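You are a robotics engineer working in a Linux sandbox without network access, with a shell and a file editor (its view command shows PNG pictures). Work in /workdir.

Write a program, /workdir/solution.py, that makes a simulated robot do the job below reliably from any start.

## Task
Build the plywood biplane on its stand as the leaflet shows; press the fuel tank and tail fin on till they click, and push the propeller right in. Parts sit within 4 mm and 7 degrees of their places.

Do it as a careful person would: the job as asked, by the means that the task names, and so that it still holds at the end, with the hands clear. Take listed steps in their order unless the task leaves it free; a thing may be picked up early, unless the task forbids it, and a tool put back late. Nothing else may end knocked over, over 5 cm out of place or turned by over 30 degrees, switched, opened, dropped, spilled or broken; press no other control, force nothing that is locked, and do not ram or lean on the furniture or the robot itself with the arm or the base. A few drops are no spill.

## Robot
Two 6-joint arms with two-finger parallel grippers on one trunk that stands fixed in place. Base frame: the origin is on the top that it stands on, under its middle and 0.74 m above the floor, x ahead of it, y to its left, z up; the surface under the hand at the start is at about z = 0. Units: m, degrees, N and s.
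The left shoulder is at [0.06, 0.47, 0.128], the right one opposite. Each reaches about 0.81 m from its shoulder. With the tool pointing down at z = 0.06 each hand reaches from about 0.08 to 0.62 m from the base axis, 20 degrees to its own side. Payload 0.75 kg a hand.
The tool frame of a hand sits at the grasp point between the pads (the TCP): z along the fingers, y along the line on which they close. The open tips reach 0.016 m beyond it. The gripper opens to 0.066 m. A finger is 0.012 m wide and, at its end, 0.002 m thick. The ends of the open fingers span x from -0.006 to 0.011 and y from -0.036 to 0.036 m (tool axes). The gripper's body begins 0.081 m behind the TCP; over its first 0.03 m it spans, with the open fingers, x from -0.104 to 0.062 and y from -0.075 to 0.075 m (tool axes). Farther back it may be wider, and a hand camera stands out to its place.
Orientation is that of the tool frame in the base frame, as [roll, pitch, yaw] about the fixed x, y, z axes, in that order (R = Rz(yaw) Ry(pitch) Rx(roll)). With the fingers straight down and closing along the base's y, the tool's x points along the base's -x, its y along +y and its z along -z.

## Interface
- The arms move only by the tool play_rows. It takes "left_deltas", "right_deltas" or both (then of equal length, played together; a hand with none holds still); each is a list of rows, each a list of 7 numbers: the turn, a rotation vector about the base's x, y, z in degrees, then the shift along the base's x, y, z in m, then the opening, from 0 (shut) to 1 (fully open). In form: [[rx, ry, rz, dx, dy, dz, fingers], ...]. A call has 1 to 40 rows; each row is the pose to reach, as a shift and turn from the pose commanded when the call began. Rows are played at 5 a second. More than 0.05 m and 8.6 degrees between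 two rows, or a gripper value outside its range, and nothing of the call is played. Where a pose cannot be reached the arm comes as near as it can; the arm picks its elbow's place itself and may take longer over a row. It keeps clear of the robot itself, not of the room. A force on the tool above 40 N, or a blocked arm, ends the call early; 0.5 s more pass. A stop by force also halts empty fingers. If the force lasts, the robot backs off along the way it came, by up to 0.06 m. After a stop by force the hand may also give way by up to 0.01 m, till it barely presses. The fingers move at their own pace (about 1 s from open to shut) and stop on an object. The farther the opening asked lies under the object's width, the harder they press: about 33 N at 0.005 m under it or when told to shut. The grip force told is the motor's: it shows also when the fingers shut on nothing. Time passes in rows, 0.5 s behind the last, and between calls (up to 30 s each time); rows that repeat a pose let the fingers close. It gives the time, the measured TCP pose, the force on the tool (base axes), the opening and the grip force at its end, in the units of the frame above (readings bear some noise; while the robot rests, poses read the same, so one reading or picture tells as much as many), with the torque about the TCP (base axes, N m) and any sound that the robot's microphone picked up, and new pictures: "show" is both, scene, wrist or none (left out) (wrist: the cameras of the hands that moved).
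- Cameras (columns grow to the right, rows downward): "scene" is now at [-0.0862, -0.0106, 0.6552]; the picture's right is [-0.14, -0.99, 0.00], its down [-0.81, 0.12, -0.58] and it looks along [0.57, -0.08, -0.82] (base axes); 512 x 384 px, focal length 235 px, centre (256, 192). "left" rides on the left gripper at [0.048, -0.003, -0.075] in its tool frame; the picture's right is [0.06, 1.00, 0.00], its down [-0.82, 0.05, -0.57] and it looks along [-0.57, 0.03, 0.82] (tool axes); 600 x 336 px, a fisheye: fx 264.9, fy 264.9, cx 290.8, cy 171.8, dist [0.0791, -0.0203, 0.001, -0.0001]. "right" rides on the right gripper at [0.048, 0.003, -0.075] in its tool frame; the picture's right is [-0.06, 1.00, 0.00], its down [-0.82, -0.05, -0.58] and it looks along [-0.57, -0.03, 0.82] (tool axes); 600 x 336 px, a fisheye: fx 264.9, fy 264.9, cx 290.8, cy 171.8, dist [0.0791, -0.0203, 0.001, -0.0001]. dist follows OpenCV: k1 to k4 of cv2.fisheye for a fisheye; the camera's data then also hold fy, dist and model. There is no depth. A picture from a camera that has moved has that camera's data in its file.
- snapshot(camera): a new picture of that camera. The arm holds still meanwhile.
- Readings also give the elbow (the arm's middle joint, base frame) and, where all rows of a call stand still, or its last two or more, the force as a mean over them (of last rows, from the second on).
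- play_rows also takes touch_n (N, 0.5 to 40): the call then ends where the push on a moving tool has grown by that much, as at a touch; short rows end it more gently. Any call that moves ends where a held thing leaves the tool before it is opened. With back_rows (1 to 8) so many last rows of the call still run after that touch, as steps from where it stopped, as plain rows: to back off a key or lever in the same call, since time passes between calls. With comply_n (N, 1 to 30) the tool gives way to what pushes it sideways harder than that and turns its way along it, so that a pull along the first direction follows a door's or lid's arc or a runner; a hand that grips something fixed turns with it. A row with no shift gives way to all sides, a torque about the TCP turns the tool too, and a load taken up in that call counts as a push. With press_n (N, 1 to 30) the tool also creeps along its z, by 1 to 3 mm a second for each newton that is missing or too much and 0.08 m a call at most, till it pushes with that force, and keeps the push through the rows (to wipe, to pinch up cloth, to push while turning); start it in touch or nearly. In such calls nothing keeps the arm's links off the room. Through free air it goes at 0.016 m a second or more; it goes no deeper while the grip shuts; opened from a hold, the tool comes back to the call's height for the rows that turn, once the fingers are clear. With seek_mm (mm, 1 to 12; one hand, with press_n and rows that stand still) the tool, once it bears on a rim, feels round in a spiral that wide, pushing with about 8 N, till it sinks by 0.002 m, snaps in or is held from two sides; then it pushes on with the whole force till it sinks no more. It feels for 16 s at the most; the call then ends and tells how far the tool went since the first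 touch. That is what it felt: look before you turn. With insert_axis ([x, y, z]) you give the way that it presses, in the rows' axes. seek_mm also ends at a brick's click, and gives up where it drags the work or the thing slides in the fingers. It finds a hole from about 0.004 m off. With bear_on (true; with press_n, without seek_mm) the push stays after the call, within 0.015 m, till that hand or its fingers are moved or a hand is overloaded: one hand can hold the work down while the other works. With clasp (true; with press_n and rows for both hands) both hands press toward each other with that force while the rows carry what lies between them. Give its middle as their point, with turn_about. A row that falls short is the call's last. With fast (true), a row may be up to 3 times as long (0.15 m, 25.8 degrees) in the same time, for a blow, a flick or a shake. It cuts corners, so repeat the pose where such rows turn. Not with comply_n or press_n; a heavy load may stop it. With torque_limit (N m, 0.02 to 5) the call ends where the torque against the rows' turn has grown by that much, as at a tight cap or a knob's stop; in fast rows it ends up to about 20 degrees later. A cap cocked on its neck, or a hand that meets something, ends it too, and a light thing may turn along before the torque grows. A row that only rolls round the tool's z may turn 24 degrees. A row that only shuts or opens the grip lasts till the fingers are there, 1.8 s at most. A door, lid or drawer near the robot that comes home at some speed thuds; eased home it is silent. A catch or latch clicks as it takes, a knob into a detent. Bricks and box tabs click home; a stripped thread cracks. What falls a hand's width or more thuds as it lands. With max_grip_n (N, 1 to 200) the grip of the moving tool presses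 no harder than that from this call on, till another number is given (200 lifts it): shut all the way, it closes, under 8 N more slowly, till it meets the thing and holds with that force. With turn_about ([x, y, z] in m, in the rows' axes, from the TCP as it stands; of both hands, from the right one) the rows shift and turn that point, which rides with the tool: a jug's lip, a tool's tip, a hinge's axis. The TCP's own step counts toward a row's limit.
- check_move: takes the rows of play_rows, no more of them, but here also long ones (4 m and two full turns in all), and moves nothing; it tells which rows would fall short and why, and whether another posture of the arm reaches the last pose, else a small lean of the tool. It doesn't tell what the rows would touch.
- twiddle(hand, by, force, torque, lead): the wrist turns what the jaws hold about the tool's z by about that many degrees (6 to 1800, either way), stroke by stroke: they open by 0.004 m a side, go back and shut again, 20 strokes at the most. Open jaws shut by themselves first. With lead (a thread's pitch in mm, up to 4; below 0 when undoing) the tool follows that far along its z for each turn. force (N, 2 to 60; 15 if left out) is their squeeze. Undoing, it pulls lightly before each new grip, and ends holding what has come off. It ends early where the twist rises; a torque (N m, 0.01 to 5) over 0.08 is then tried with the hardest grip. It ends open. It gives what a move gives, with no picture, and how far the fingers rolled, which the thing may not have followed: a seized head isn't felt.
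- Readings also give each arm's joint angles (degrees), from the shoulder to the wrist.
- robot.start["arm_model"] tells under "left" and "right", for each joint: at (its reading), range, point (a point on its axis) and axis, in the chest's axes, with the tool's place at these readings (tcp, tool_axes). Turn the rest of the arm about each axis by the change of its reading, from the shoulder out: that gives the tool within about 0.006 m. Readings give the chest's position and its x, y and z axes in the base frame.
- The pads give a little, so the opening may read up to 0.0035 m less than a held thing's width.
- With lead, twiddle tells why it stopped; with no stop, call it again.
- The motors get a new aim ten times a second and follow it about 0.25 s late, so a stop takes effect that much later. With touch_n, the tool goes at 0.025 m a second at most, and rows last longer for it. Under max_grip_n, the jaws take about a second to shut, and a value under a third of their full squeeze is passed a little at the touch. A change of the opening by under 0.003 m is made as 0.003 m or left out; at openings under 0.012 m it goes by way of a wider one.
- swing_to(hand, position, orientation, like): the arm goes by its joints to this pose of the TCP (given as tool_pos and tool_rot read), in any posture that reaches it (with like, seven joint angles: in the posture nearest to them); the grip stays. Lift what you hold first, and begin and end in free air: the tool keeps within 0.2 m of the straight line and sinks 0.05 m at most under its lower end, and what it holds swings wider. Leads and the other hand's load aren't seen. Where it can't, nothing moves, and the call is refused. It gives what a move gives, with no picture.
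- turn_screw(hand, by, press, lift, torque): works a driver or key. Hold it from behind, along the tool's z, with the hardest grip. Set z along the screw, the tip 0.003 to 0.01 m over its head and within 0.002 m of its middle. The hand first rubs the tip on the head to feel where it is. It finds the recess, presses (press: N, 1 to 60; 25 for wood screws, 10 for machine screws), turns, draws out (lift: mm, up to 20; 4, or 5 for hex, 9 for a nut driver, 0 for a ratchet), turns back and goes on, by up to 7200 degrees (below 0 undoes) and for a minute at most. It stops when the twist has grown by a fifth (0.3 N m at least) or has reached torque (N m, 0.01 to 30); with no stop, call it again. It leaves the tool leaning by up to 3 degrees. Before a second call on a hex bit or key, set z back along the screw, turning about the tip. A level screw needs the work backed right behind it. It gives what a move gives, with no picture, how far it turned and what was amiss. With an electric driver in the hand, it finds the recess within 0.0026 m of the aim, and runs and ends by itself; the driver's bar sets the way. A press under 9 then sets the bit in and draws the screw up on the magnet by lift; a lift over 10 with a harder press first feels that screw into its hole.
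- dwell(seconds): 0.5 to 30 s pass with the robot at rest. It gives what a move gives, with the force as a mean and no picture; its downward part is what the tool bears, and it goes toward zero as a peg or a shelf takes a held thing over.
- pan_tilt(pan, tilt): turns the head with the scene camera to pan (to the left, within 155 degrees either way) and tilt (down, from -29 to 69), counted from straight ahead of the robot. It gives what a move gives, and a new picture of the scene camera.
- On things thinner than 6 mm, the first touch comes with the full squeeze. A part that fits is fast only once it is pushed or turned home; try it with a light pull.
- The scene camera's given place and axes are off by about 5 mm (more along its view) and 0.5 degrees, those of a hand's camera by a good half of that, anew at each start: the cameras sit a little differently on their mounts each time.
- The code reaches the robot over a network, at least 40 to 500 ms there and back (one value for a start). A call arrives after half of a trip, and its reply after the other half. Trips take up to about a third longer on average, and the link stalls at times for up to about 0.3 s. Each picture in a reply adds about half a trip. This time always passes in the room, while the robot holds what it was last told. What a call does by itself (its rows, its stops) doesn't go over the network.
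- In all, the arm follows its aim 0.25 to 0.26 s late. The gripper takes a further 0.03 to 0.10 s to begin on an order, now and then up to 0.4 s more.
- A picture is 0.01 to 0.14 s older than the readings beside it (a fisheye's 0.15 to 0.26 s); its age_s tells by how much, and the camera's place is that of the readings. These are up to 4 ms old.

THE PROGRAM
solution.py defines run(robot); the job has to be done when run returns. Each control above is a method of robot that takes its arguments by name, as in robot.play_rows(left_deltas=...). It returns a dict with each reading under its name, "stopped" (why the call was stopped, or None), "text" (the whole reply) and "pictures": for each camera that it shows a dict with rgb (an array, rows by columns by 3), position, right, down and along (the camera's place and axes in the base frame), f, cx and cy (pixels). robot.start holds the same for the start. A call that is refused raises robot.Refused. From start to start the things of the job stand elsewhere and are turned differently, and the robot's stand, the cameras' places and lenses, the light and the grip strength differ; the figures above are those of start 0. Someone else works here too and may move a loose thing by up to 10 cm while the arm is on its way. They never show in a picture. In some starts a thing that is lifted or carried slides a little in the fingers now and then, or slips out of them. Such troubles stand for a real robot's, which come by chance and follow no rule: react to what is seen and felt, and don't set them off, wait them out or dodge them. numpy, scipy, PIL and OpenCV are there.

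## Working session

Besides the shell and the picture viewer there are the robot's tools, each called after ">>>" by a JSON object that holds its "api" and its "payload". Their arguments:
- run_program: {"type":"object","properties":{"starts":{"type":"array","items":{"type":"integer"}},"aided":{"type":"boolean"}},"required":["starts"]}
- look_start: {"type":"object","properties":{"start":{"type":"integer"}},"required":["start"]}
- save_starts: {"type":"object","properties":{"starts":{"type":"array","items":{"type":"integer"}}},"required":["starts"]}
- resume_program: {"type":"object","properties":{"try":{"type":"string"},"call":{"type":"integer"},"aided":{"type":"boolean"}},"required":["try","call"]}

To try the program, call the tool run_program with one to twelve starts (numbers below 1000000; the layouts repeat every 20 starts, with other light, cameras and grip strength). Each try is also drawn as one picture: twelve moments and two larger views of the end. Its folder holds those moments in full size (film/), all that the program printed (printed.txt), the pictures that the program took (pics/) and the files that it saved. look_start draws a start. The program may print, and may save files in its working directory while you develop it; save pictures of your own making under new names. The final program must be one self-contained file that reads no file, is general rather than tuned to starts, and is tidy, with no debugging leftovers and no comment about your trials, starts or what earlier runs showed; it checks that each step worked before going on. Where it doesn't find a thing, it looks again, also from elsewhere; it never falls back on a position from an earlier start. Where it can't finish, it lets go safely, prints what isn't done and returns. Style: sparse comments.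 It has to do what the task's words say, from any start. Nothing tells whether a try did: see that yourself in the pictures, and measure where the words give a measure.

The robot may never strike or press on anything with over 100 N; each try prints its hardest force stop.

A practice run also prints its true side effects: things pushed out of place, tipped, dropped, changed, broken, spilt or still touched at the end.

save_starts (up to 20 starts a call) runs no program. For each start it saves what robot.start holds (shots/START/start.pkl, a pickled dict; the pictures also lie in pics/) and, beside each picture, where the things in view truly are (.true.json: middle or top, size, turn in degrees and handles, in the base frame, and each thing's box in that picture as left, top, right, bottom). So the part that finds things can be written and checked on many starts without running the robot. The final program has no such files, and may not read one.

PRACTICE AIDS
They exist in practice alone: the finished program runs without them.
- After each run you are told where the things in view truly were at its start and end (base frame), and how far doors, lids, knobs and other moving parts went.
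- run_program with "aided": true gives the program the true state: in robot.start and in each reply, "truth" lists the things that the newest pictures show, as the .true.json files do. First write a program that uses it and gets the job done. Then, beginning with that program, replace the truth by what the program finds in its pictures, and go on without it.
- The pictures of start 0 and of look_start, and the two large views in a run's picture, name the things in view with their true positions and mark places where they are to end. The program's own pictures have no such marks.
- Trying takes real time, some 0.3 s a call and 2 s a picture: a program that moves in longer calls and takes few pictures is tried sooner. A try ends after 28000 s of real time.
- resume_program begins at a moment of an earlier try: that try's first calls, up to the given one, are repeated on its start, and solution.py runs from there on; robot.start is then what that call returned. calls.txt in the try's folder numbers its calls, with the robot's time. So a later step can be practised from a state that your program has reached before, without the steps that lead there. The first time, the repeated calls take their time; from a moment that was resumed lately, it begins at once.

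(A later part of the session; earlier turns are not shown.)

```bash
cd /workdir && sed -n 325,360p src/i_job.py; cat src/h_find.py
```

```text
        if not options:
            raise Trouble('no place to lay the %s down' % thing.name)
        T = min(sorted(options, key=lambda o: o[0])[:10], key=lambda o: o[0] + prospect(o[1]))[1] @ inv(thing.T)
        rig.travel(arm, shifted(T, .03 * Z))
        rig.glide(arm, T, tail=6)
        thing.attach(None)
        thing.loosen(spread(3, 5))
        self.release(arm)

    def move_aside(self, thing):
        if thing.parent not in self.rig.arms:
            self.locate(thing)
            self.pick(thing, False)
        self.put_down(thing.parent)
        self.locate(thing)

    def make_room(self, margin):
        """Moves loose parts aside that the growing model would put out of reach if it came nearer by the margin."""
        for thing in self.parts[len(self.done) + 1:]:
            way = (thing.centre() - self.stand.centre()) * [1, 1, 0]
            if thing.found and thing.parent is None and norm(way) < .25 and not self.foresee(thing, margin * unit(way)).picks(False):
                self.venture(self.move_aside, thing)

    def fetch(self, thing):
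        """Gets a part into the hand that can fit it."""
        rig = self.rig
        for _ in range(5):
            if thing.parent not in rig.arms:
                self.pick(thing)
            giver = thing.parent
            plan = self.planner(thing).plan([(0, giver, self.hold(giver))])[1]
            if not plan:
                self.move_aside(thing)
            elif len(plan) == 1:
                return giver
            else:
from g_plan import *
# ---------------------------------------------------------------- finding things

STEPS = ['undercarriage', 'lower wing', 'fuselage', 'strut', 'strut', 'upper wing', 'tank', 'tailplane', 'fin', 'propeller']
HEAD_POSES = [(0, 55), (12, 62), (-25, 50), (25, 50)]
SIGHT = unit(np.array([-.36, 0, .93]))
ANY_WAY = [unit(np.array(v, float)) for v in itertools.product((-1, 0, 1), repeat=3) if any(v)]


def holder(name, x, y, z, yaw=0):
    return name, pose(rz(yaw * DEG), np.array([x, y, z]) * MM)


HOLDERS = {'wing board': [holder('upper wing', 0, 68, 25), holder('lower wing', 0, -5, 25), holder('tailplane', -72, -76, 25)],
           'fuselage board': [holder('strut', 16.5, -46, 4), holder('strut', 54.5, -46, 4), holder('propeller', 90.5, -30, 33, 90),
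                              holder('fuselage', -15.4, 52, 16, -90), holder('undercarriage', -66, -48, 4)]}


def upright(up):
    return rx(np.pi) if up @ Z < -.99 else turn(unit(np.cross(up, Z)) * np.arccos(min(up @ Z, 1)))


@functools.cache
def rests(name):
    """The ways up, in its own axes, in which a part can lie on a level top."""
    shape = SHAPES[name]
    points = np.random.default_rng(0).uniform(shape.lo, shape.hi, (4000, 3))
    middle = points[np.min([piece.distance(points) for piece in shape.pieces], 0) < 0].mean(0)
    hull, found = ConvexHull(shape.corners), []
    normals, heights = hull.equations[:, :3], -hull.equations @ np.r_[middle, 1]
    for k in np.argsort(heights):
        rise = heights - heights[k] * (normals @ normals[k])
        if rise.min() > -1e-5 and (rise > .012 * MM)[normals @ normals[k] < .9999].all() and all(-normals[k] @ up < .9 for up in found):
            found.append(-normals[k])
    return found


class Search:
    """Where a picture differs from what is known, and how a missing thing would explain that."""

    def __init__(self, picture, world):
        self.picture, self.world, self.cargo = picture, world, []
        self.cost = np.minimum(picture.table[Picture.index(picture.image)], 7).astype(np.float32)
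        self.update()

    def laden(self, name, T):
        return [(SHAPES[name], T)] + [(shape, T @ B) for shape, B in self.cargo]

    def update(self):
        self.view, self.known = self.picture.camera.pose(), self.world.bodies() + FEET
        (w, h), eye = self.picture.size, self.view[:3, 3]
        uv = np.stack(np.meshgrid(np.arange(1., w + 1, 3), np.arange(1., h + 1, 3)), -1)
        rays = self.picture.rays(uv).reshape(-1, 3) @ self.view[:3, :3].T
        far, body, material, _ = cast(self.known, eye, rays)
        self.ground = (eye + rays * far[:, None]).reshape(*uv.shape[:2], 3)
        valid = ((self.ground[..., :2] > self.world.mat[0]) & (self.ground[..., :2] < self.world.mat[1])).all(-1) & self.picture.within(uv, 0)
        low = np.array([s.hi[2] < .1 and s not in (*FINGERS, PALM) for s, _ in self.known] + [True])[body]
        valid &= (norm(self.ground, axis=-1) > .06) & (low & (far < (1.2 if self.picture.lens is None else .42))).reshape(valid.shape)

        def full(mask):
            return np.kron(mask.reshape(valid.shape).astype(np.uint8), np.ones((3, 3), np.uint8))[:h, :w]

        usual = np.full((h, w), 7, np.float32)
        for m in np.unique(material):
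            usual = np.where(cv2.dilate(full(material == m), np.ones((5, 5))), np.minimum(usual, self.cost[..., m]), usual)
        self.evidence = usual[..., None] - self.cost - .7
        # On a grey board a white thing shows by its edges alone.
        light, size = np.log(self.picture.image.mean(2) + 8), 5 if self.picture.lens is None else 15
        board = cv2.erode(full(material == GREY), np.ones((5 + size // 3,) * 2))
        busy = (abs(cv2.GaussianBlur(light, (0, 0), .8) - cv2.GaussianBlur(light, (0, 0), 1.8)) > .014) * board
        busy = cv2.morphologyEx(busy, cv2.MORPH_CLOSE, cv2.getStructuringElement(cv2.MORPH_ELLIPSE, (size, size)))
        bright = light > cv2.GaussianBlur(light * board, (0, 0), 3 * size) / (cv2.GaussianBlur(board * 1., (0, 0), 3 * size) + 1e-6) + .13
        self.evidence[..., WHITE] = np.where(board, cv2.erode(busy, np.ones((2, 2))) * (2.7 + 3 * bright) - 1, self.evidence[..., WHITE])
        self.evidence *= full(valid)[..., None]

    def blobs(self, shape):
        main = [m for m in shape.materials if MATERIALS[m] not in ('dark', 'edge')]
        worth = (self.evidence[..., shape.materials].max(-1) > 1.5).astype(np.uint8)
        count, labels, boxes, middles = cv2.connectedComponentsWithStats(cv2.morphologyEx(worth, cv2.MORPH_CLOSE, np.ones((3, 3))))
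        strength = np.maximum(self.evidence[..., main].max(-1).ravel() - 1.5, 0)
        total, mass = np.bincount(labels.ravel(), strength > 0, count), np.bincount(labels.ravel(), strength, count)
        found = []
        for k in np.argsort(-mass[1:])[:12] + 1:
            u, v = middles[k].astype(int) // 3
            point = self.ground[v, u]
            share = total[k] * (norm(point - self.view[:3, 3]) / self.picture.f) ** 2 / shape.area
            if share > .03 and point[0] < .55 and point[2] < .15:
                found.append((abs(np.log(share / .5)) - np.log(mass[k] / total[k]), point, boxes[k, :4]))
        return [f[1:] for f in sorted(found, key=lambda f: f[0])[:4]]

    def guesses(self, name, point, box, ups):
        """Slides the thing's silhouettes over one blob."""
        shape, eye, half = SHAPES[name], self.view[:3, 3], 14 if name in PARTS else 22
        ahead = unit(point - eye)
        right = unit(np.cross(ahead, self.view[:3, 1]))
        axes = np.array([right, np.cross(ahead, right), ahead])
        pitch = shape.radius / half / (norm(point - eye) - .02)
        reach = half + int(min(max(box[2:]) / 2 / self.picture.f / pitch, 50)) + 3

        def fan(n):
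            d = np.stack([*np.meshgrid(*[np.arange(-n, n + 1) * pitch] * 2), np.ones((2 * n + 1,) * 2)], -1) @ axes
            return d / norm(d, axis=-1, keepdims=True)

        wide, narrow = fan(reach), fan(half).reshape(-1, 3)
        uv = self.picture.project(wide @ self.view[:3, :3]).astype(np.float32)
        blur = max(pitch * self.picture.f * .4, .3)
        maps = {m: cv2.remap(cv2.GaussianBlur(self.evidence[..., m], (0, 0), blur), uv[..., 0], uv[..., 1], cv2.INTER_LINEAR)
                for s, _ in self.laden(name, pose()) for m in s.materials}
        found = []
        for up in ups:
            for yaw in np.arange(0, 360, 20 if shape.radius < .04 else 10):
                R = rz(yaw * DEG) @ upright(up)
                height = shape.mid @ R[2] + (point[2] - (shape.corners @ R[2]).min() if name in PARTS else 0)

                def placed(d):
                    return pose(R, eye + d * (height - eye[2]) / min(d[2], -.05) - R @ shape.mid)

                _, body, material, _ = cast(self.laden(name, placed(ahead)), eye, narrow, floor=False)
                material = np.where(body >= 0, material, -1).reshape(2 * half + 1, -1)
                score = sum(cv2.matchTemplate(maps[m], (material == m).astype(np.float32), cv2.TM_CCORR) for m in maps)
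                v, u = np.unravel_index(score.argmax(), score.shape)
                found.append((score[v, u] * (pitch * self.picture.f) ** 2, placed(wide[v + half, u + half])))
        return found

    def agreement(self, name, T, rays=3000):
        """The evidence under the thing's silhouette, in all and on average, and how much of it is in view."""
        own = self.laden(name, T)
        uv = self.picture.project(apply(inv(self.view) @ T, SHAPES[name].skin))
        lo, hi = np.maximum(uv.min(0), 0), np.minimum(uv.max(0), self.picture.size - 1)
        step = max(1, np.sqrt(np.prod(np.maximum(hi - lo, 0)) / rays))
        grid = np.stack(np.meshgrid(np.arange(lo[0], hi[0], step), np.arange(lo[1], hi[1], step)), -1).reshape(-1, 2).round()
        _, body, material, _ = cast(own + self.known, self.view[:3, 3], self.picture.rays(grid) @ self.view[:3, :3].T)
        mine = (body >= 0) & (body < len(own))
        u, v = grid[mine].astype(int).T
        evidence = self.evidence[v, u, material[mine]].sum()
        return evidence * step ** 2, evidence / max(len(u), 1), self.picture.within(uv, 0).mean()

    def candidates(self, name, ups, hunches=()):
        shape, tried, results = SHAPES[name], [], []
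        guesses = [g for point, box in self.blobs(shape) for g in self.guesses(name, point, box, ups)]
        guesses = sorted(guesses + [(self.agreement(name, T, 500)[0] * 1.3, T) for T in hunches], key=lambda g: -g[0])
        for score, T in guesses[:150]:
            corners = np.vstack([apply(B, s.corners) for s, B in self.laden(name, T)])
            if score <= max(.4 * guesses[0][0], 0) or len(tried) >= (10 if max([0] + [r[0] for r in results]) > .8 else 30):
                break
            if any(norm(corners[::2, None] - other, axis=2).min(1).max() < min(.3 * shape.radius, .025) for other in tried):
                continue
            tried.append(corners)
            free = np.array([1, 1, 1] if name in PARTS else [.02, .02, 1])
            for k in (1, .4):
                centre = apply(T, shape.mid)
                cov = spread(free[[2, 2, 0]] * shape.radius * 70 * k, free * min(.3 / shape.radius + 2, 13) * k)
                ray = unit(centre - self.view[:3, 3])
                cov[:3, :3] += np.outer(ray, ray) * (.012 * k * free[0]) ** 2
                fit = Fit(self.picture, self.laden(name, T), self.known, centre, cov)
                T = nudged(pose(p=centre), fit.motion) @ pose(p=-centre) @ T
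                if fit.support < .25:
                    break
            results.append((fit.support, *self.agreement(name, T), T, fit))
        return results


class Finder:
    """Keeps track of the things of the job."""

    def __init__(self, rig):
        self.rig, self.world = rig, rig.world
        self.furniture = {name: self.missing(name) for name in ('stand', 'wing board', 'fuselage board', 'leaflet')}
        self.parts = [self.missing(name) for name in STEPS]
        self.find_furniture(Picture(rig.robot.start['pictures']['scene'], rig.head))

    def missing(self, name):
        thing = Thing(self.world, name, pose(), spread(1, 1))
        thing.found, thing.sided = False, True
        return thing

    def right_way_up(self, thing, T):
        """Of the poses that look alike, the one with the top up or, as after tipping off a board, outward."""
        outward = min((T[:3, 3] - self.furniture[name].centre() for name in HOLDERS), key=norm) * [1, 1, 0]
        T = max((T @ alike for alike in PARTS[thing.name].alike), key=lambda T: T[:3, 2] @ (Z + .3 * unit(outward)))
        thing.sided = T[2, 2] > .5
        return T

    def identify(self, thing, search, ups, hunches=(), least=.55):
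        """Takes the best fitting of the search's candidates for the thing, if one is good enough."""
        search.cargo = [(p.shape, inv(thing.pose()) @ p.pose()) for p in self.parts if p.found and p.on(thing)]
        if not thing.T[:3, 3].any():
            search.cargo = [(SHAPES[name], T) for name, T in HOLDERS.get(thing.name, [])[:3]]
        found = [c for c in search.candidates(thing.name, ups, hunches)
                 if c[0] > least and c[2] > .3 and c[3] > .6 and -.015 < apply(c[4], thing.shape.corners)[:, 2].min() < .15]
        if not found:
            return False
        *_, T, fit = max(found, key=lambda c: c[0] ** 2 * c[1])
        if thing in self.parts:
            thing.reset(self.right_way_up(thing, T), spread(30, 20))
        else:
            thing.reset(T, spread(np.array([30, 30, .1]), np.array([.1, .1, 10])))
        thing.found = thing.seen = True
        G = self.world.relation(thing, search.picture.camera, thing.centre())
        self.world.constrain(G, np.zeros(6), np.linalg.inv(fit.information / 4 + np.linalg.inv(spread(15, 10))))
        search.update()
        return True

    def fill(self, board):
        """Supposes that the parts which are still missing are in the board's holders."""
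        supposed = []
        for name, T in HOLDERS.get(board.name, []):
            thing = next((p for p in self.parts if p.name == name and not p.found), None)
            if thing and gap([(thing.shape, board.pose() @ T)], [b for p in self.parts for b in p.bodies()], MM) >= MM:
                thing.reset(T, spread(np.array([1, 1, .4]), np.array([.5, .5, .8])), board)
                thing.found = True
                supposed.append(thing)
        return supposed

    def find_furniture(self, picture):
        lost = [t for t in self.furniture.values() if not t.seen and (t.name != 'leaflet' or not t.found)]
        before = [(t.found, t.T) for t in lost]
        for thing in lost:
            thing.found = False
        search = Search(picture, self.world) if lost else None
        for thing, (found, T) in zip(lost, before):
            if thing.name == 'leaflet':
                self.identify(thing, search, [], [pose(rz(a * DEG), (x, y, 0)) for x in np.arange(.47, .67, .03)
                                                  for y in np.arange(-.24, .25, .04) for a in (-105, -90, -75)])
            elif self.identify(thing, search, [Z], [T] * found):
                if not found and self.fill(thing):
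                    search.update()
            else:
                thing.found = found

    def survey(self):
        rig = self.rig
        for arm in rig.arms:
            if not arm.looks:
                rig.calibrate(arm)
        for pan, tilt in HEAD_POSES:
            self.clear_view()
            self.find_furniture(rig.look_round(pan, tilt))
            if all(t.found for t in self.furniture.values()):
                break
        # The wall on the left leaves a margin beside the boards.
        rig.wall = max([rig.wall] + [apply(T, s.corners)[:, 1].max() + .13 for name in HOLDERS for s, T in self.furniture[name].bodies()])
        self.world.mat[:, 1] = rig.wall - 1.2, rig.wall - .02
        for name in ('fuselage board', 'wing board', 'stand'):
            board = self.furniture[name]
            if not board.found:
                raise Trouble('the %s is not to be seen' % name)
            held = [p for p in self.parts if p.parent is board]
            self.inspect(board, *held, distance=.25)
            if not board.seen:
                self.look_over()
                self.inspect(board, *held, distance=.25)
            for part in held:
                part.found = part.seen
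        for part in self.parts:
            if not part.found:
                self.search(part)

    def clear_view(self):
        for arm in self.rig.arms:
            self.rig.park(arm)

    def viewpoint(self, points, distance, arms, visited, thing, side):
        """An arm, and a pose from which its camera has a good view of the points."""
        rig, options, centre = self.rig, [], points.mean(0)
        for arm in arms:
            eye = arm.camera.T[:3, 3]
            for yaw, lean in itertools.product(range(0, 360, 15), (0, 15, 30, 45)):
                R = rz(yaw * DEG) @ DOWN @ ry(-lean * DEG)
                T = pose(R, centre - R @ (eye + SIGHT * distance))
                cost = strain(arm, [T]) * .7 + abs(lean - 15) / 40 + norm(ik(arm.side, T) - arm.q) * .3 + 4 * (R @ SIGHT) @ side
                options.append((cost + sum(3 * np.exp(-(norm(apply(T, eye) - v) / distance * 1.5) ** 2) for v in visited), arm, T))
        best, others = (np.inf, None, None), self.world.bodies(thing, *rig.arms)
        for cost, arm, T in sorted(options, key=lambda o: o[0]):
            if cost >= best[0]:
                break
            eye = apply(T, arm.camera.T[:3, 3])
            far = norm(points - eye, axis=1)
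            cost += 4 * (cast(others, eye, (points - eye) / far[:, None])[0] < far - 3 * MM).mean()
            if cost < best[0] and rig.room(arm, ik(arm.side, T), others + (thing.bodies() if thing else []), .021, WIDEST) > .02:
                best = cost, arm, T
        if best[1] is None and distance > .26:
            raise Trouble('no place to look from')
        return best[1:] if best[1] else self.viewpoint(points, distance + .04, arms, visited, thing, side)

    def go_and_see(self, points, distance, visited, thing=None, side=0 * Z):
        rig = self.rig
        arm, T = self.viewpoint(points, distance, [a for a in rig.arms if not a.held], visited, thing, side)
        rig.park(rig.other(arm))
        rig.travel(arm, T)
        rig.fingers(arm, WIDEST)
        visited.append(arm.camera.pose()[:3, 3])
        return arm

    def inspect(self, thing, *others, distance=.17, visited=None, side=0 * Z):
        """Looks closely at a thing where it is thought to be, if possible from the given side."""
        arm = self.go_and_see(apply(thing.pose(), thing.shape.skin[::5]), distance, [] if visited is None else visited, thing, side)
        return self.rig.look(arm, thing, *others)

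    def rest(self, thing):
        """A loose part touches what is under it."""
        points = apply(thing.pose(), thing.shape.corners)
        under = [b for t in self.furniture.values() for b in t.bodies()]
        height = np.min([points[:, 2]] + [s.pieces[0].distance(apply(inv(T), points)) for s, T in under], 0)
        if abs(height.min()) < 8 * MM:
            G = about(-points[height.argmin()])[2:3] @ thing.jacobian()
            self.world.constrain(G, -height.min(keepdims=True), np.eye(1) * (.7 * MM) ** 2)
            up = max((thing.pose()[:3, :3] @ up for up in rests(thing.name)), key=lambda up: up[2])
            if up[2] > np.cos(10 * DEG) and gap(thing.bodies(), self.world.bodies(thing), 3 * MM) > 2 * MM:
                self.world.constrain(thing.jacobian()[3:5], np.cross(up, Z)[:2], np.eye(2) * (.7 * DEG) ** 2)

    def recognise(self, thing, picture, visited):
        """Searches a close picture for a part, and confirms it from another side."""
        search = Search(picture, self.world)
        if not (self.identify(thing, search, rests(thing.name), least=.7) or self.identify(thing, search, ANY_WAY, least=.5)):
            return False
        self.rest(thing)
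        for _ in range(3):
            picture = self.inspect(thing, distance=.11 + thing.shape.radius, visited=visited)
            if thing.seen and thing.fit.support > .65:
                self.rest(thing)
                return True
            thing.found = False
            if not self.identify(thing, Search(picture, self.world), rests(thing.name) + ANY_WAY, [thing.pose()], .5):
                break
        thing.found = False
        return False

    def look_over(self):
        self.clear_view()
        for pan, tilt in HEAD_POSES:
            self.find_furniture(self.rig.look_round(pan, tilt))
            if all(t.seen for t in self.furniture.values() if t.name != 'leaflet'):
                break

    def locate(self, thing):
        """Looks for a part where it was, then there again if what it lay on has been moved, then all over."""
        for _ in range(thing.found * (1 + (thing.parent is not None))):
            self.inspect(thing)
            if thing.seen:
                return
            if thing.parent is not None:
                self.look_over()
        self.search(thing)

    def search(self, thing):
        """Finds a part: where the head sees something of its colour, or else by going over the table."""
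        last, visited = thing.centre() if thing.T[:3, 3].any() else self.furniture['wing board'].centre(), []
        thing.found = False
        for pan, tilt in HEAD_POSES[:2]:
            self.clear_view()
            picture = self.rig.look_round(pan, tilt)
            self.find_furniture(picture)
            for point, _ in Search(picture, self.world).blobs(thing.shape)[:3]:
                if self.search_at(thing, point, visited):
                    return
        for point in sorted(np.array(list(itertools.product((.12, .27, .42), np.arange(-.52, .5, .165), [0]))), key=lambda p: norm(p - last)):
            if self.search_at(thing, point, visited):
                return
        raise Trouble('the %s is not to be found' % thing.name)

    def search_at(self, thing, point, visited):
        try:
            arm = self.go_and_see(np.array([point + .01 * Z]), .21, visited)
            return self.recognise(thing, self.rig.look(arm), visited)
        except Trouble:
            thing.found = False
            return False
```

```bash
cd /workdir && cat src/g_plan.py; cat src/c_parts.py
```

```text
from f_rig import *
# ---------------------------------------------------------------- grips

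class Part:
    """Where a part goes on the stand, on what, and how; and where it can be gripped.

    Its mouth is the middle of the joint's leading face, of the given size; it slides on by its depth.
    A site is (axis along which the fingers close, width, middle, cost of fitting the part with that grip).
    Its spot is (point, axes along which the fingertips may be open, opening) for pressing it down.
    """

    def __init__(self, place, on, depth, mouth, size, male, spot, sites, alike=(pose(),), axes=np.eye(3)):
        self.place, self.depth, self.size = pose(p=np.array(place) * MM), depth * MM, np.array(size) * MM
        self.mouth, self.on, self.male, self.sites, self.alike = pose(axes, np.array(mouth) * MM), on, male, sites, alike
        self.out, self.spot = axes[:, 2], spot


def wing_sites(chord):
    return ([(Y, chord, (x, 0, z), abs(x) / 20 + abs(z - 3) / 4) for x in (0, -25, 25, -55, 55) for z in (.7, 3, 5.3)]
            + [(Z, 6, (15, y * (chord / 2 - 7), 3), 12) for y in (-1, 1)])


def likes(height=None, ends=True):
    """The turns that leave a part looking the same: end for end, and upside down."""
    return [A @ B for A in (pose(), pose(rz(np.pi)))[:1 + ends] for B in [pose()] + ([pose(ry(np.pi), height * MM * Z)] if height else [])]


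PARTS = {
    'undercarriage': Part((0, -26, 8), 'stand', 12, (0, 0, 0), (24, 6), True, ((0, 0, 71), (X, Y), 0),
                          [(X, 6, (0, 0, 60), 0), (Y, 20, (0, 0, 60), .5), (X, 30, (0, 0, 49), .3), (Y, 36, (0, 0, 49), .3),
                           (Y, 6, (0, 0, 20), 1), (Y, 6, (23, 0, 30), 2), (Y, 6, (-23, 0, 30), 2)], likes()),
    'lower wing': Part((0, -26, 60), 'undercarriage', 19, (0, 0, 0), (6, 19), False, ((0, 0, 6), (X,), 18), wing_sites(42), likes(6)),
    'fuselage': Part((0, 2.9, 66), 'undercarriage', 13, (0, -28.9, 0), (6, 19), False, ((0, 9, 25.7), (X, Y), 0),
                     [(X, 18.5, (0, y, z), abs(y + 25) / 25) for y, z in ((-62, 22), (-29, 24), (-10, 22), (10, 17), (35, 20))]
                     + [(X, 6, (0, -28.9, 46), .7), (Y, 20, (0, -28.9, 60), 6), (Z, 34.7, (0, -60, 17.3), 12)]),
    'strut': Part((78, -26, 60), 'lower wing', 6, (0, 0, 0), (6, 25), True, ((0, 0, 64), (Y,), 0),
                  [(X, 6, (0, 0, 54), .5), (Y, 36, (0, 0, 52), .3), (X, 6, (0, 0, 32), 0), (Y, 36, (0, 0, 12), .3), (X, 6, (0, 0, 10), 3)], likes(64)),
    'upper wing': Part((0, -26, 118), 'fuselage', 18, (0, 0, 0), (6, 19), False, ((0, 0, 6), (X,), 22), wing_sites(48), likes(6)),
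    'tank': Part((0, -26, 124), 'fuselage', 12, (0, 0, 0), (6, 19), False, ((0, 0, 12.8), (Y,), 26),
                 [(X, 20, (0, y, z), abs(y) / 9) for y in (0, -9, 9) for z in (4.3, 8.5)] + [(Y, 36, (0, 0, z), .3) for z in (4.3, 8.5)]
                 + [(Z, 12.8, (0, y, 6.4), 9) for y in (-12, 12)], likes(12.8)),
    'tailplane': Part((0, 71, 91.7), 'fuselage', 18, (0, 0, 0), (6, 15), False, ((0, 0, 6), (X,), 16),
                      [(Y, 34, (0, 0, z), 0) for z in (.7, 5.3)] + [(Z, 6, (x, 9, 3), 3) for x in (-28, 28)], likes(6, False)),
    'fin': Part((0, 72.2, 97.7), 'fuselage', 12, (0, -1.2, 0), (6, 15), False, ((0, 5.5, 41.8), (Y,), 0),
                [(X, 6, (0, 2, 21.5), 0), (Y, 28, (0, -1.2, 8.5), .3), (X, 16, (0, -1.2, 8.5), .3), (X, 6, (0, 7, 33), 1)]),
    'propeller': Part((0, -75, 76), 'fuselage', 22, (0, 17, 10), (5, 5), True, None,
                      [(Y, 6, (x, -8.5, 10), abs(x) / 12 - 1.5) for x in (-19, 19, -32, 32)] + [(Z, 16, (x, -8.5, 10), 1) for x in (-22, 22)]
                      + [(Z, 15, (0, -12.5, 10), 1)], likes(20, False), rx(np.pi / 2)),
}
SNAPPING = 'tank', 'fin'


class Grip:
    """A pose of the tool in a part's frame."""

    def __init__(self, T, width, cost, margin=16 * MM, askew=0):
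        self.T, self.width, self.cost, self.askew = T, width, cost, askew
        self.opening = min(width + margin, WIDEST)


def backed(T, distance):
    return T @ pose(p=-distance * Z)


def grounded(name, start, grip, height):
    """The tool's pose for a grip on a loose part; fingertips that come near its underside are set at this height over it."""
    T = start @ grip.T
    low = min(apply(B, s.corners)[:, 2].min() for s, B in hand(T, grip.opening)[:2]) - apply(start, SHAPES[name].corners)[:, 2].min()
    return shifted(T, (height - low) * Z * (abs(low) < 3.5 * MM))


@functools.cache
def grips(name, tight=False):
    """The grips on a part. Those for tight places open less, and may be askew."""
    found, body = [], [(SHAPES[name], pose())]
    for (axis, width, middle, cost), angle, sign in itertools.product(PARTS[name].sites, range(-165, 181, 15), (1, -1)):
        approach = turn(axis * angle * DEG) @ (X if axis[2] else -Z)
        frame = pose(np.c_[np.cross(sign * axis, approach), sign * axis, approach], np.array(middle) * MM)
        if gap(hand(frame @ pose(p=-PAD), (width + 5) * MM), body, 2 * MM) >= 1.5 * MM:
            for askew in (0, -8, 8) if tight else (0,):
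                grip = Grip(frame @ pose(rx(askew * DEG)) @ pose(p=-PAD), width * MM, cost, (8 if tight else 16) * MM, abs(askew))
                if gap(hand(grip.T, grip.opening)[:2] + hand(backed(grip.T, 12 * MM), grip.opening)[:2], body, 2 * MM) >= 1.5 * MM:
                    found.append(grip)
    return found


def awkwardness(q):
    a = q / DEG
    return (max(55 - a[2], 0) / 25) ** 2 + (max(a[2] - 140, 0) / 20) ** 2 + (a[3] / 130) ** 2 + (max(35 - a[4], a[4] - 105, 0) / 18) ** 2 + (a[5] / 160) ** 4


def strain(arm, poses):
    """How awkward these poses are, one after the other; infinite if the arm can't take them."""
    qs = np.array([ik(arm.side, T) for T in poses])
    if not reachable(qs) or np.ptp(qs, axis=0).max() > 60 * DEG:
        return np.inf
    return max(awkwardness(q) for q in qs)


def tilted(part, corner, amount):
    """The part's pose, in its own frame, with one corner of the joint leading."""
    angles = np.where(part.size < 10 * MM, 10, 6) * corner * amount * DEG * (.7 if part is PARTS['upper wing'] else 1)
    pivot = part.mouth @ pose(p=np.r_[corner * part.size / 2, 0])
    return pivot @ pose(turn([-angles[1], angles[0], 0])) @ inv(pivot)


CORNERS = np.array([(1, 1), (-1, -1), (1, -1), (-1, 1)])


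class Planner:
    """Chooses arms and grips that take a part from where it is to its place."""

    def __init__(self, rig, thing, goal, obstacles=None):
        self.rig, self.thing, self.start, self.goal, self.part = rig, thing, thing.pose(), goal, PARTS[thing.name]
        self.obstacles = obstacles or rig.world.bodies(thing, *rig.arms)
        self.slack = 2.5 * MM * (thing.parent in rig.arms and not obstacles)
        if thing.parent is None:
            # A loose part that seems sunk into what it lies on is taken to lie on top.
            above = min(apply(self.start, thing.shape.corners), key=lambda corner: corner[2]) + 4 * MM * Z
            self.start = shifted(self.start, max(4 * MM - cast(self.obstacles, above, -Z[None])[0][0], 0) * Z)

    def cramp(self, arm, poses, width, least):
        room = .008
        for T in poses:
            room = self.rig.room(arm, ik(arm.side, T), self.obstacles, room, width)
            if room < least - self.slack:
                return np.inf
        return (1 - room / .008) ** 2 * 2

    def picking(self, arm, grip):
        T = self.start @ grip.T
        cost = np.inf if T[2, 2] > .05 else strain(arm, [T, backed(T, .05), shifted(T, .04 * Z)]) * .6 + (1 + T[2, 2]) * 1.5
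        if cost == np.inf:
            return cost
        if self.thing.parent in (None, *self.rig.arms):
            T = grounded(self.thing.name, self.start, grip, 2 * MM)
        return cost + self.cramp(arm, [T, backed(T, .02), backed(T, .05)], grip.opening, 1.2 * MM)

    def blinded(self, arm, grip, poses):
        """The cost of something coming close to the camera, or between it and the part."""
        eyes = np.array([apply(T, arm.camera.T[:3, 3]) for T in poses])
        cost = 7 * (1 - min(shape.nearest(apply(inv(B), eyes), .04) for shape, B in self.obstacles) / .04)
        for eye, T in zip(eyes, poses) if cost else ():
            rays = apply(T @ inv(grip.T), self.thing.shape.skin[::7]) - eye
            cost += 8 * (cast(self.obstacles, eye - 4 * MM * Z, rays / norm(rays, axis=1)[:, None])[0] < .05).mean()
        return cost

    def surroundings(self):
        points = np.vstack([apply(B, shape.skin) for shape, B in self.obstacles])
        points = points[norm(points - apply(self.goal @ self.part.mouth, self.part.depth * Z), axis=1) < .035]
        return points[::len(points) // 40 + 1]

    def hidden(self, arm, T, width):
        """The share of what lies round the joint that is behind the fingers or outside the picture."""
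        view = T @ arm.camera.T
        far = norm(self.surroundings - view[:3, 3], axis=1)
        rays = (self.surroundings - view[:3, 3]) / far[:, None]
        outside = (abs(rays @ view[:3, :2]) > [.82, .55]).any(1)
        return (outside | (cast(hand(T, width)[:2], view[:3, 3], rays, False)[0] < far)).sum() / max(len(far), 1)

    def corners(self, arm, grip, goal):
        entry = goal @ pose(p=self.part.out * self.part.depth)
        found = []
        for corner in CORNERS:
            T = entry @ tilted(self.part, corner, 1) @ grip.T
            # Feeling upward for the hole in the nose would lift the model out of its joints.
            cost = strain(arm, [T, goal @ grip.T, shifted(T, goal[:3, :3] @ self.part.out * .02)]) + 3 * (self.part.mouth[2, :2] @ corner > .5)
            if cost < np.inf:
                found.append((cost + self.cramp(arm, [T], grip.width, 2 * MM) + self.blinded(arm, grip, [T, goal @ grip.T]), corner))
        return sorted((f for f in found if f[0] < np.inf), key=lambda f: f[0])

    def seating(self, arm, grip, alike):
        """The cost of fitting the part with this grip, turned as one of its likes."""
        T = self.goal @ alike @ grip.T
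        if T[2, 2] > .05 or strain(arm, [T, backed(T, .04)]) == np.inf:
            return np.inf
        hovering = shifted(T, self.goal[:3, :3] @ self.part.out * (self.part.depth + 4 * MM))
        cost = grip.cost + (1 + T[2, 2]) * 3 + 10 * max(self.hidden(arm, hovering, grip.width) - .3, 0)
        cost += self.cramp(arm, [T], grip.width + 5 * MM, .5 * MM)
        cost += cost < np.inf and self.cramp(arm, [backed(T, .015), backed(T, .04)], grip.width + 10 * MM, 2 * MM)
        corners = self.corners(arm, Grip(alike @ grip.T, grip.width, 0), self.goal) if cost < np.inf else []
        return cost + corners[0][0] + .2 * (4 - len(corners)) if corners else np.inf

    def best_seating(self, arm, grip):
        # A part is kept the way up that it came; the tank clicks no other way.
        flip = np.inf if self.thing.name in SNAPPING else 20 * self.thing.sided
        return min(((self.seating(arm, grip, alike) + (flip if alike[2, 2] < 0 else 0), alike) for alike in self.part.alike), key=lambda s: s[0])

    @staticmethod
    def apart(first, second):
        """Whether two hands can hold the part together, and come and go."""
        a, b = first.T, second.T
        if a[:3, 2] @ b[:3, 2] > .5:
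            return False
        holding = hand(a, first.width), hand(b, second.width)
        moving = [hand(g.T, g.width + .012) + hand(backed(g.T, .02), g.width + .012) for g in (first, second)]
        return all(gap(x, y, .006) >= .005 for x, y in ((moving[0], holding[1]), (moving[1], holding[0])))

    def meeting(self, giver, first, second):
        """A pose of the part at which one hand can pass it to the other."""
        taker, rng = self.rig.other(giver), self.rig.rng
        across = unit(first.T[:3, 2] - second.T[:3, 2]) * (1 if giver.side == 'right' else -1)
        base = turn(unit(np.cross(across, Y)) * np.arccos(np.clip(across @ Y, -1, 1)))
        middle, options = (first.T[:3, 3] + second.T[:3, 3]) / 2, []
        for _ in range(500):
            R = turn(rng.normal(size=3) * .35) @ ry(rng.uniform(-np.pi, np.pi)) @ base
            spot = rng.uniform([.12, -.25, .07], [.42, .25, .26])
            H = pose(R, spot - R @ middle)
            cost = strain(giver, [H @ first.T, backed(H @ first.T, .04)])
            cost += cost < np.inf and strain(taker, [H @ second.T, backed(H @ second.T, .05)])
            if cost < np.inf:
                options.append((cost * .5 + spot[2] * 6 + 1.5 * np.exp(-(norm(spot[:2] - self.goal[:2, 3]) / .13) ** 2), H))
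        for cost, H in sorted(options, key=lambda o: o[0])[:60]:
            qs = [ik(giver.side, H @ first.T), ik(taker.side, H @ second.T)]
            if all(self.rig.room(arm, ik(arm.side, T), self.obstacles, .021, WIDEST, load, q) > .02 for arm, T, load, q in (
                    (giver, H @ first.T, (self.thing.shape, inv(first.T)), None), (giver, backed(H @ first.T, .05), None, qs[1]),
                    (taker, H @ second.T, None, None), (taker, backed(H @ second.T, .05), None, qs[0]))):
                return cost, H
        return np.inf, None

    def picks(self, tight, avoid=(), among=None):
        """The ways to pick the part up as (cost, arm, grip), the best first."""
        self.rig.boldness = 6 * MM * tight
        found = [(self.picking(arm, grip) + grip.askew / 8 + avoid.count((arm, grip)), arm, grip)
                 for arm in self.rig.arms for grip in among or grips(self.thing.name, tight)]
        return sorted((f for f in found if f[0] < np.inf), key=lambda f: f[0])

    def pinches(self):
        """Some rough grips from above, wherever the fingers can span the part, as (arm, grip)."""
        skin, centre, found = apply(self.start, self.thing.shape.skin), self.thing.centre(), []
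        for point, yaw, lean in itertools.product([centre, *(.4 * centre + .6 * skin[::len(skin) // 15])], range(0, 360, 15), (-20, 0, 20)):
            R, local = rz(yaw * DEG) @ DOWN @ ry(lean * DEG), (skin - point) @ rz(yaw * DEG)
            span = local[abs(local[:, 0]) < 8 * MM, 1]
            if len(span) and np.ptp(span) < .057:
                middle = np.r_[(point + R[:, 1] * (span.min() + span.max()) / 2)[:2], skin[:, 2].min() + 7 * MM]
                T = pose(R, middle - R @ PAD)
                found += [(norm(middle - centre) / .005 + np.ptp(span) / .02 + strain(arm, [T]), arm, Grip(inv(self.start) @ T, np.ptp(span), 0, 9 * MM))
                          for arm in self.rig.arms]
        return list(itertools.islice(((arm, grip) for _, arm, grip in sorted(found, key=lambda f: f[0]) if self.picking(arm, grip) < np.inf
                                      and gap(hand(grip.T, grip.opening), [(self.thing.shape, pose())], MM) >= MM), 8))

    def ends(self):
        found = [(self.best_seating(arm, grip)[0], arm, grip) for arm in self.rig.arms for grip in grips(self.thing.name)]
        return [f for f in found if f[0] < np.inf]

    def plan(self, starts):
        """The least cost from one of the starts on, and a list of (arm, grip, where that grip is taken)."""
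        plans = [(cost + self.best_seating(arm, grip)[0], [(arm, grip, None)]) for cost, arm, grip in starts]
        best = min(plans, key=lambda p: p[0], default=(np.inf, None))
        if best[0] > 7 and starts:
            pairs = sorted(((a[0] + b[0] + 3, a, b) for a in starts for b in self.ends if a[1] is not b[1]), key=lambda p: p[0])
            tried = 0
            for cost, (_, giver, first), (_, taker, second) in pairs[:1500]:
                if cost + 1.5 > best[0] or tried > 25:
                    break
                if self.apart(first, second):
                    tried += 1
                    extra, H = self.meeting(giver, first, second)
                    if cost + extra < best[0]:
                        best = cost + extra, [(giver, first, None), (taker, second, H)]
        return best if best[0] < np.inf else (np.inf, None)
from b_geo import *
# ---------------------------------------------------------------- the kit (mm; x along the span, y to the tail, z up)

def rect(w, h, x=0, y=0):
    return [(x - w / 2, y - h / 2), (x + w / 2, y - h / 2), (x + w / 2, y + h / 2), (x - w / 2, y + h / 2)]


def rounded(w, h, r, y=0, steps=3):
    return [(sx * (w / 2 - r) + r * np.cos(a), y + sy * (h / 2 - r) + r * np.sin(a))
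            for k, (sx, sy) in enumerate([(1, 1), (-1, 1), (-1, -1), (1, -1)]) for a in (k + np.arange(steps + 1) / steps) * np.pi / 2]


def disc(r, steps, y):
    return [(r * np.cos(a), y + r * np.sin(a)) for a in np.arange(steps) * 2 * np.pi / steps]


def mirrored(half):
    return half + [(-x, y) for x, y in half[::-1] if x]


def tab(a, b, top):
    return [(a, top - 1.25), (a + 1.25, top), (b - 1.25, top), (b, top - 1.25)]


def block(x, y, z, material='dark'):
    return Hull([(a, b, c) for a in x for b in y for c in z], material)


def wing(span, chord, corner, colour):
    slots = [rect(SLOT, 20), rect(SLOT, 26, 78), rect(SLOT, 26, -78)]
    return Shape(Prism('z', 0, 6, [rounded(span, chord, corner), *slots], colour))


def finger(sign):
    blade = [(x, sign * y, z) for x, y, z in [(-.9, 0, 16), (8.9, 0, 16), (8.9, 2, 16), (-.9, 2, 16),
                                              (-19.6, 5.2, -37), (20.8, 5.2, -37), (20.8, 20.4, -37), (-19.6, 20.4, -37)]]
    knuckle = [(x, sign * y, z) for x, z in [(-19, -37), (22, -37), (29, -43), (30, -52), (25, -60), (22, -82), (-22, -82), (-26, -58)] for y in (5.5, 24)]
    shape = Shape(Hull(blade, 'dark', quiet=False), Hull(knuckle, 'dark'))
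    shape.crease[:] = False
    return shape


SLOT = 6.3
BLADE = [(0, 0), (5, 1.35), (8.3, 4), (22, 2), (38, 5), (42, 10), (38, 15), (22, 18), (8.3, 16), (5, 18.65), (0, 20)]
SHAPES = {
    'stand': Shape(Prism('z', 1.8, 20, [rounded(124, 184, 14), rect(24.2, SLOT, 0, -26)], 'green'),
                   Prism('x', -6, 6, [[(60, 20), (82, 20), (77, 82), (65, 82)]], 'green')),
    'wing board': Shape(Prism('z', 0, 16, [rounded(260, 200, 6)], 'grey'),
                        *[block((x - 4, x + 4), y, (16, 25), 'ply')
                          for xs, y in (((-55, 55), (48, 88)), ((-55, 55), (-23, 13)), ((-92, -52), (-89, -63))) for x in xs]),
    'fuselage board': Shape(Prism('z', 0, 16, [rounded(250, 190, 6), rect(24, 6, -66, -48), rect(6, 26, 16.5, -46), rect(6, 26, 54.5, -46)], 'grey'),
                            Prism('x', 76, 90, [[(-40, 16), (-20, 16), (-20, 50), (-26, 50), (-26, 40), (-34, 40), (-34, 50), (-40, 50)]], 'ply', quiet=True),
                            block((93, 105), (-36, -24), (16, 33), 'ply'), block((-54, -34), (49, 55), (16, 29), 'ply'),
                            block((45, 61), (44, 60), (16, 33), 'ply')),
    'leaflet': Shape(Prism('x', -210, 210, [[(-96, 0), (96, 0), (70, 265), (60, 265)]], 'white', 'white'), step=15 * MM),
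    'undercarriage': Shape(
        Prism('y', -3, 3, [mirrored([(12, 0), (12, 12), (17, 12), (17, 23), (38, 23), (38, 33), (13.4, 46)]), [(-15.4, 31), (15.4, 31), (0, 40.3)]], 'ply'),
        Prism('z', 46, 52, [rounded(30, 36, 3.2, steps=2)], 'ply'),
        Prism('x', -3, 3, [[(-10, 52), *tab(-10, 10, 71), (10, 52)]], 'ply'),
        *[Prism('x', x, x + 6, [disc(15, 20, 28)], 'dark', 'dark') for x in (38, -44)],
        *[Prism('x', x, x + 2, [disc(5, 8, 28)], 'red', quiet=True) for x in (44, -46)]),
    'lower wing': wing(204, 42, 17, 'yellow'),
    'upper wing': wing(240, 48, 20.5, 'red'),
    'fuselage': Shape(
        Prism('x', -9.25, 9.25, [[(-83.5, 28.7), (-72.8, 34.7), (-2.9, 34.7), (1.1, 25.7), (17.1, 25.7), (21.1, 32.7), (49.2, 25.7), (83.2, 25.7),
                                  (83.2, 16), (58, 16), (1.5, 0), (-61.5, 0), (-74.8, 2), (-83.5, 9.8)]], 'red'),
        Prism('x', -3, 3, [[(-50.5, 34.7), (-45, 51.9), (-38.9, 51.9), *tab(-38.9, -18.9, 70), (-18.9, 51.9), (-12.8, 51.9), (-7.2, 34.7)]], 'ply'),
        Prism('x', -3, 3, [[(60.1, 25.7), *tab(60.1, 76.1, 43.7), (76.1, 25.7)]], 'ply')),
    'strut': Shape(Prism('x', -3, 3, [mirrored([(11.8, 0), (13, 1.2), (13, 6), (18, 6), (18, 16.5), (6, 32), (18, 47.5), (18, 58), (13, 58), (13, 62.8), (11.8, 64)]),
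                                      [(-10, 51.8), (10, 51.8), (0, 37)], [(-10, 12.2), (10, 12.2), (0, 27)]], 'ply')),
    'tailplane': Shape(Prism('z', 0, 6, [mirrored([(9.2, -17), (40, -1), (44, 7), (40, 17)]), rect(SLOT, 16)], 'yellow')),
    'tank': Shape(Prism('z', 0, 12.8, [rounded(20, 36, 6.5), rect(SLOT, 20)], 'blue', 'blue')),
    'fin': Shape(Prism('z', 0, 12.9, [rounded(16, 28, 3, -1.2, 2), rect(SLOT, 16, 0, -1.2)], 'white', 'white'),
                 Prism('x', -3, 3, [[(-13.9, 12.9), (1.9, 41), (10.9, 42.8), (15.8, 35.8), (12.7, 12.9)]], 'white', 'white')),
    'propeller': Shape(Prism('y', -11.5, -5.5, [mirrored(BLADE)], 'edge'), Prism('y', -5.5, 17, [disc(2.8, 12, 10)], 'brass', 'brass'),
                       Hull([(x, y, z) for r, y in ((8, -11.5), (7, -14), (3, -17.5)) for x, z in disc(r, 10, 10)], 'red')),
}
FINGERS, PAD = (finger(1), finger(-1)), np.array([4, 0, 12]) * MM
PALM = Shape(block((-26, 26), (-76, 76), (-112, -81)), block((-30, 30), (-30, 30), (-200, -112)),
             block((-105, -26), (-26, 26), (-135, -72)), block((26, 63), (-14, 14), (-95, -76)), step=8 * MM)
```

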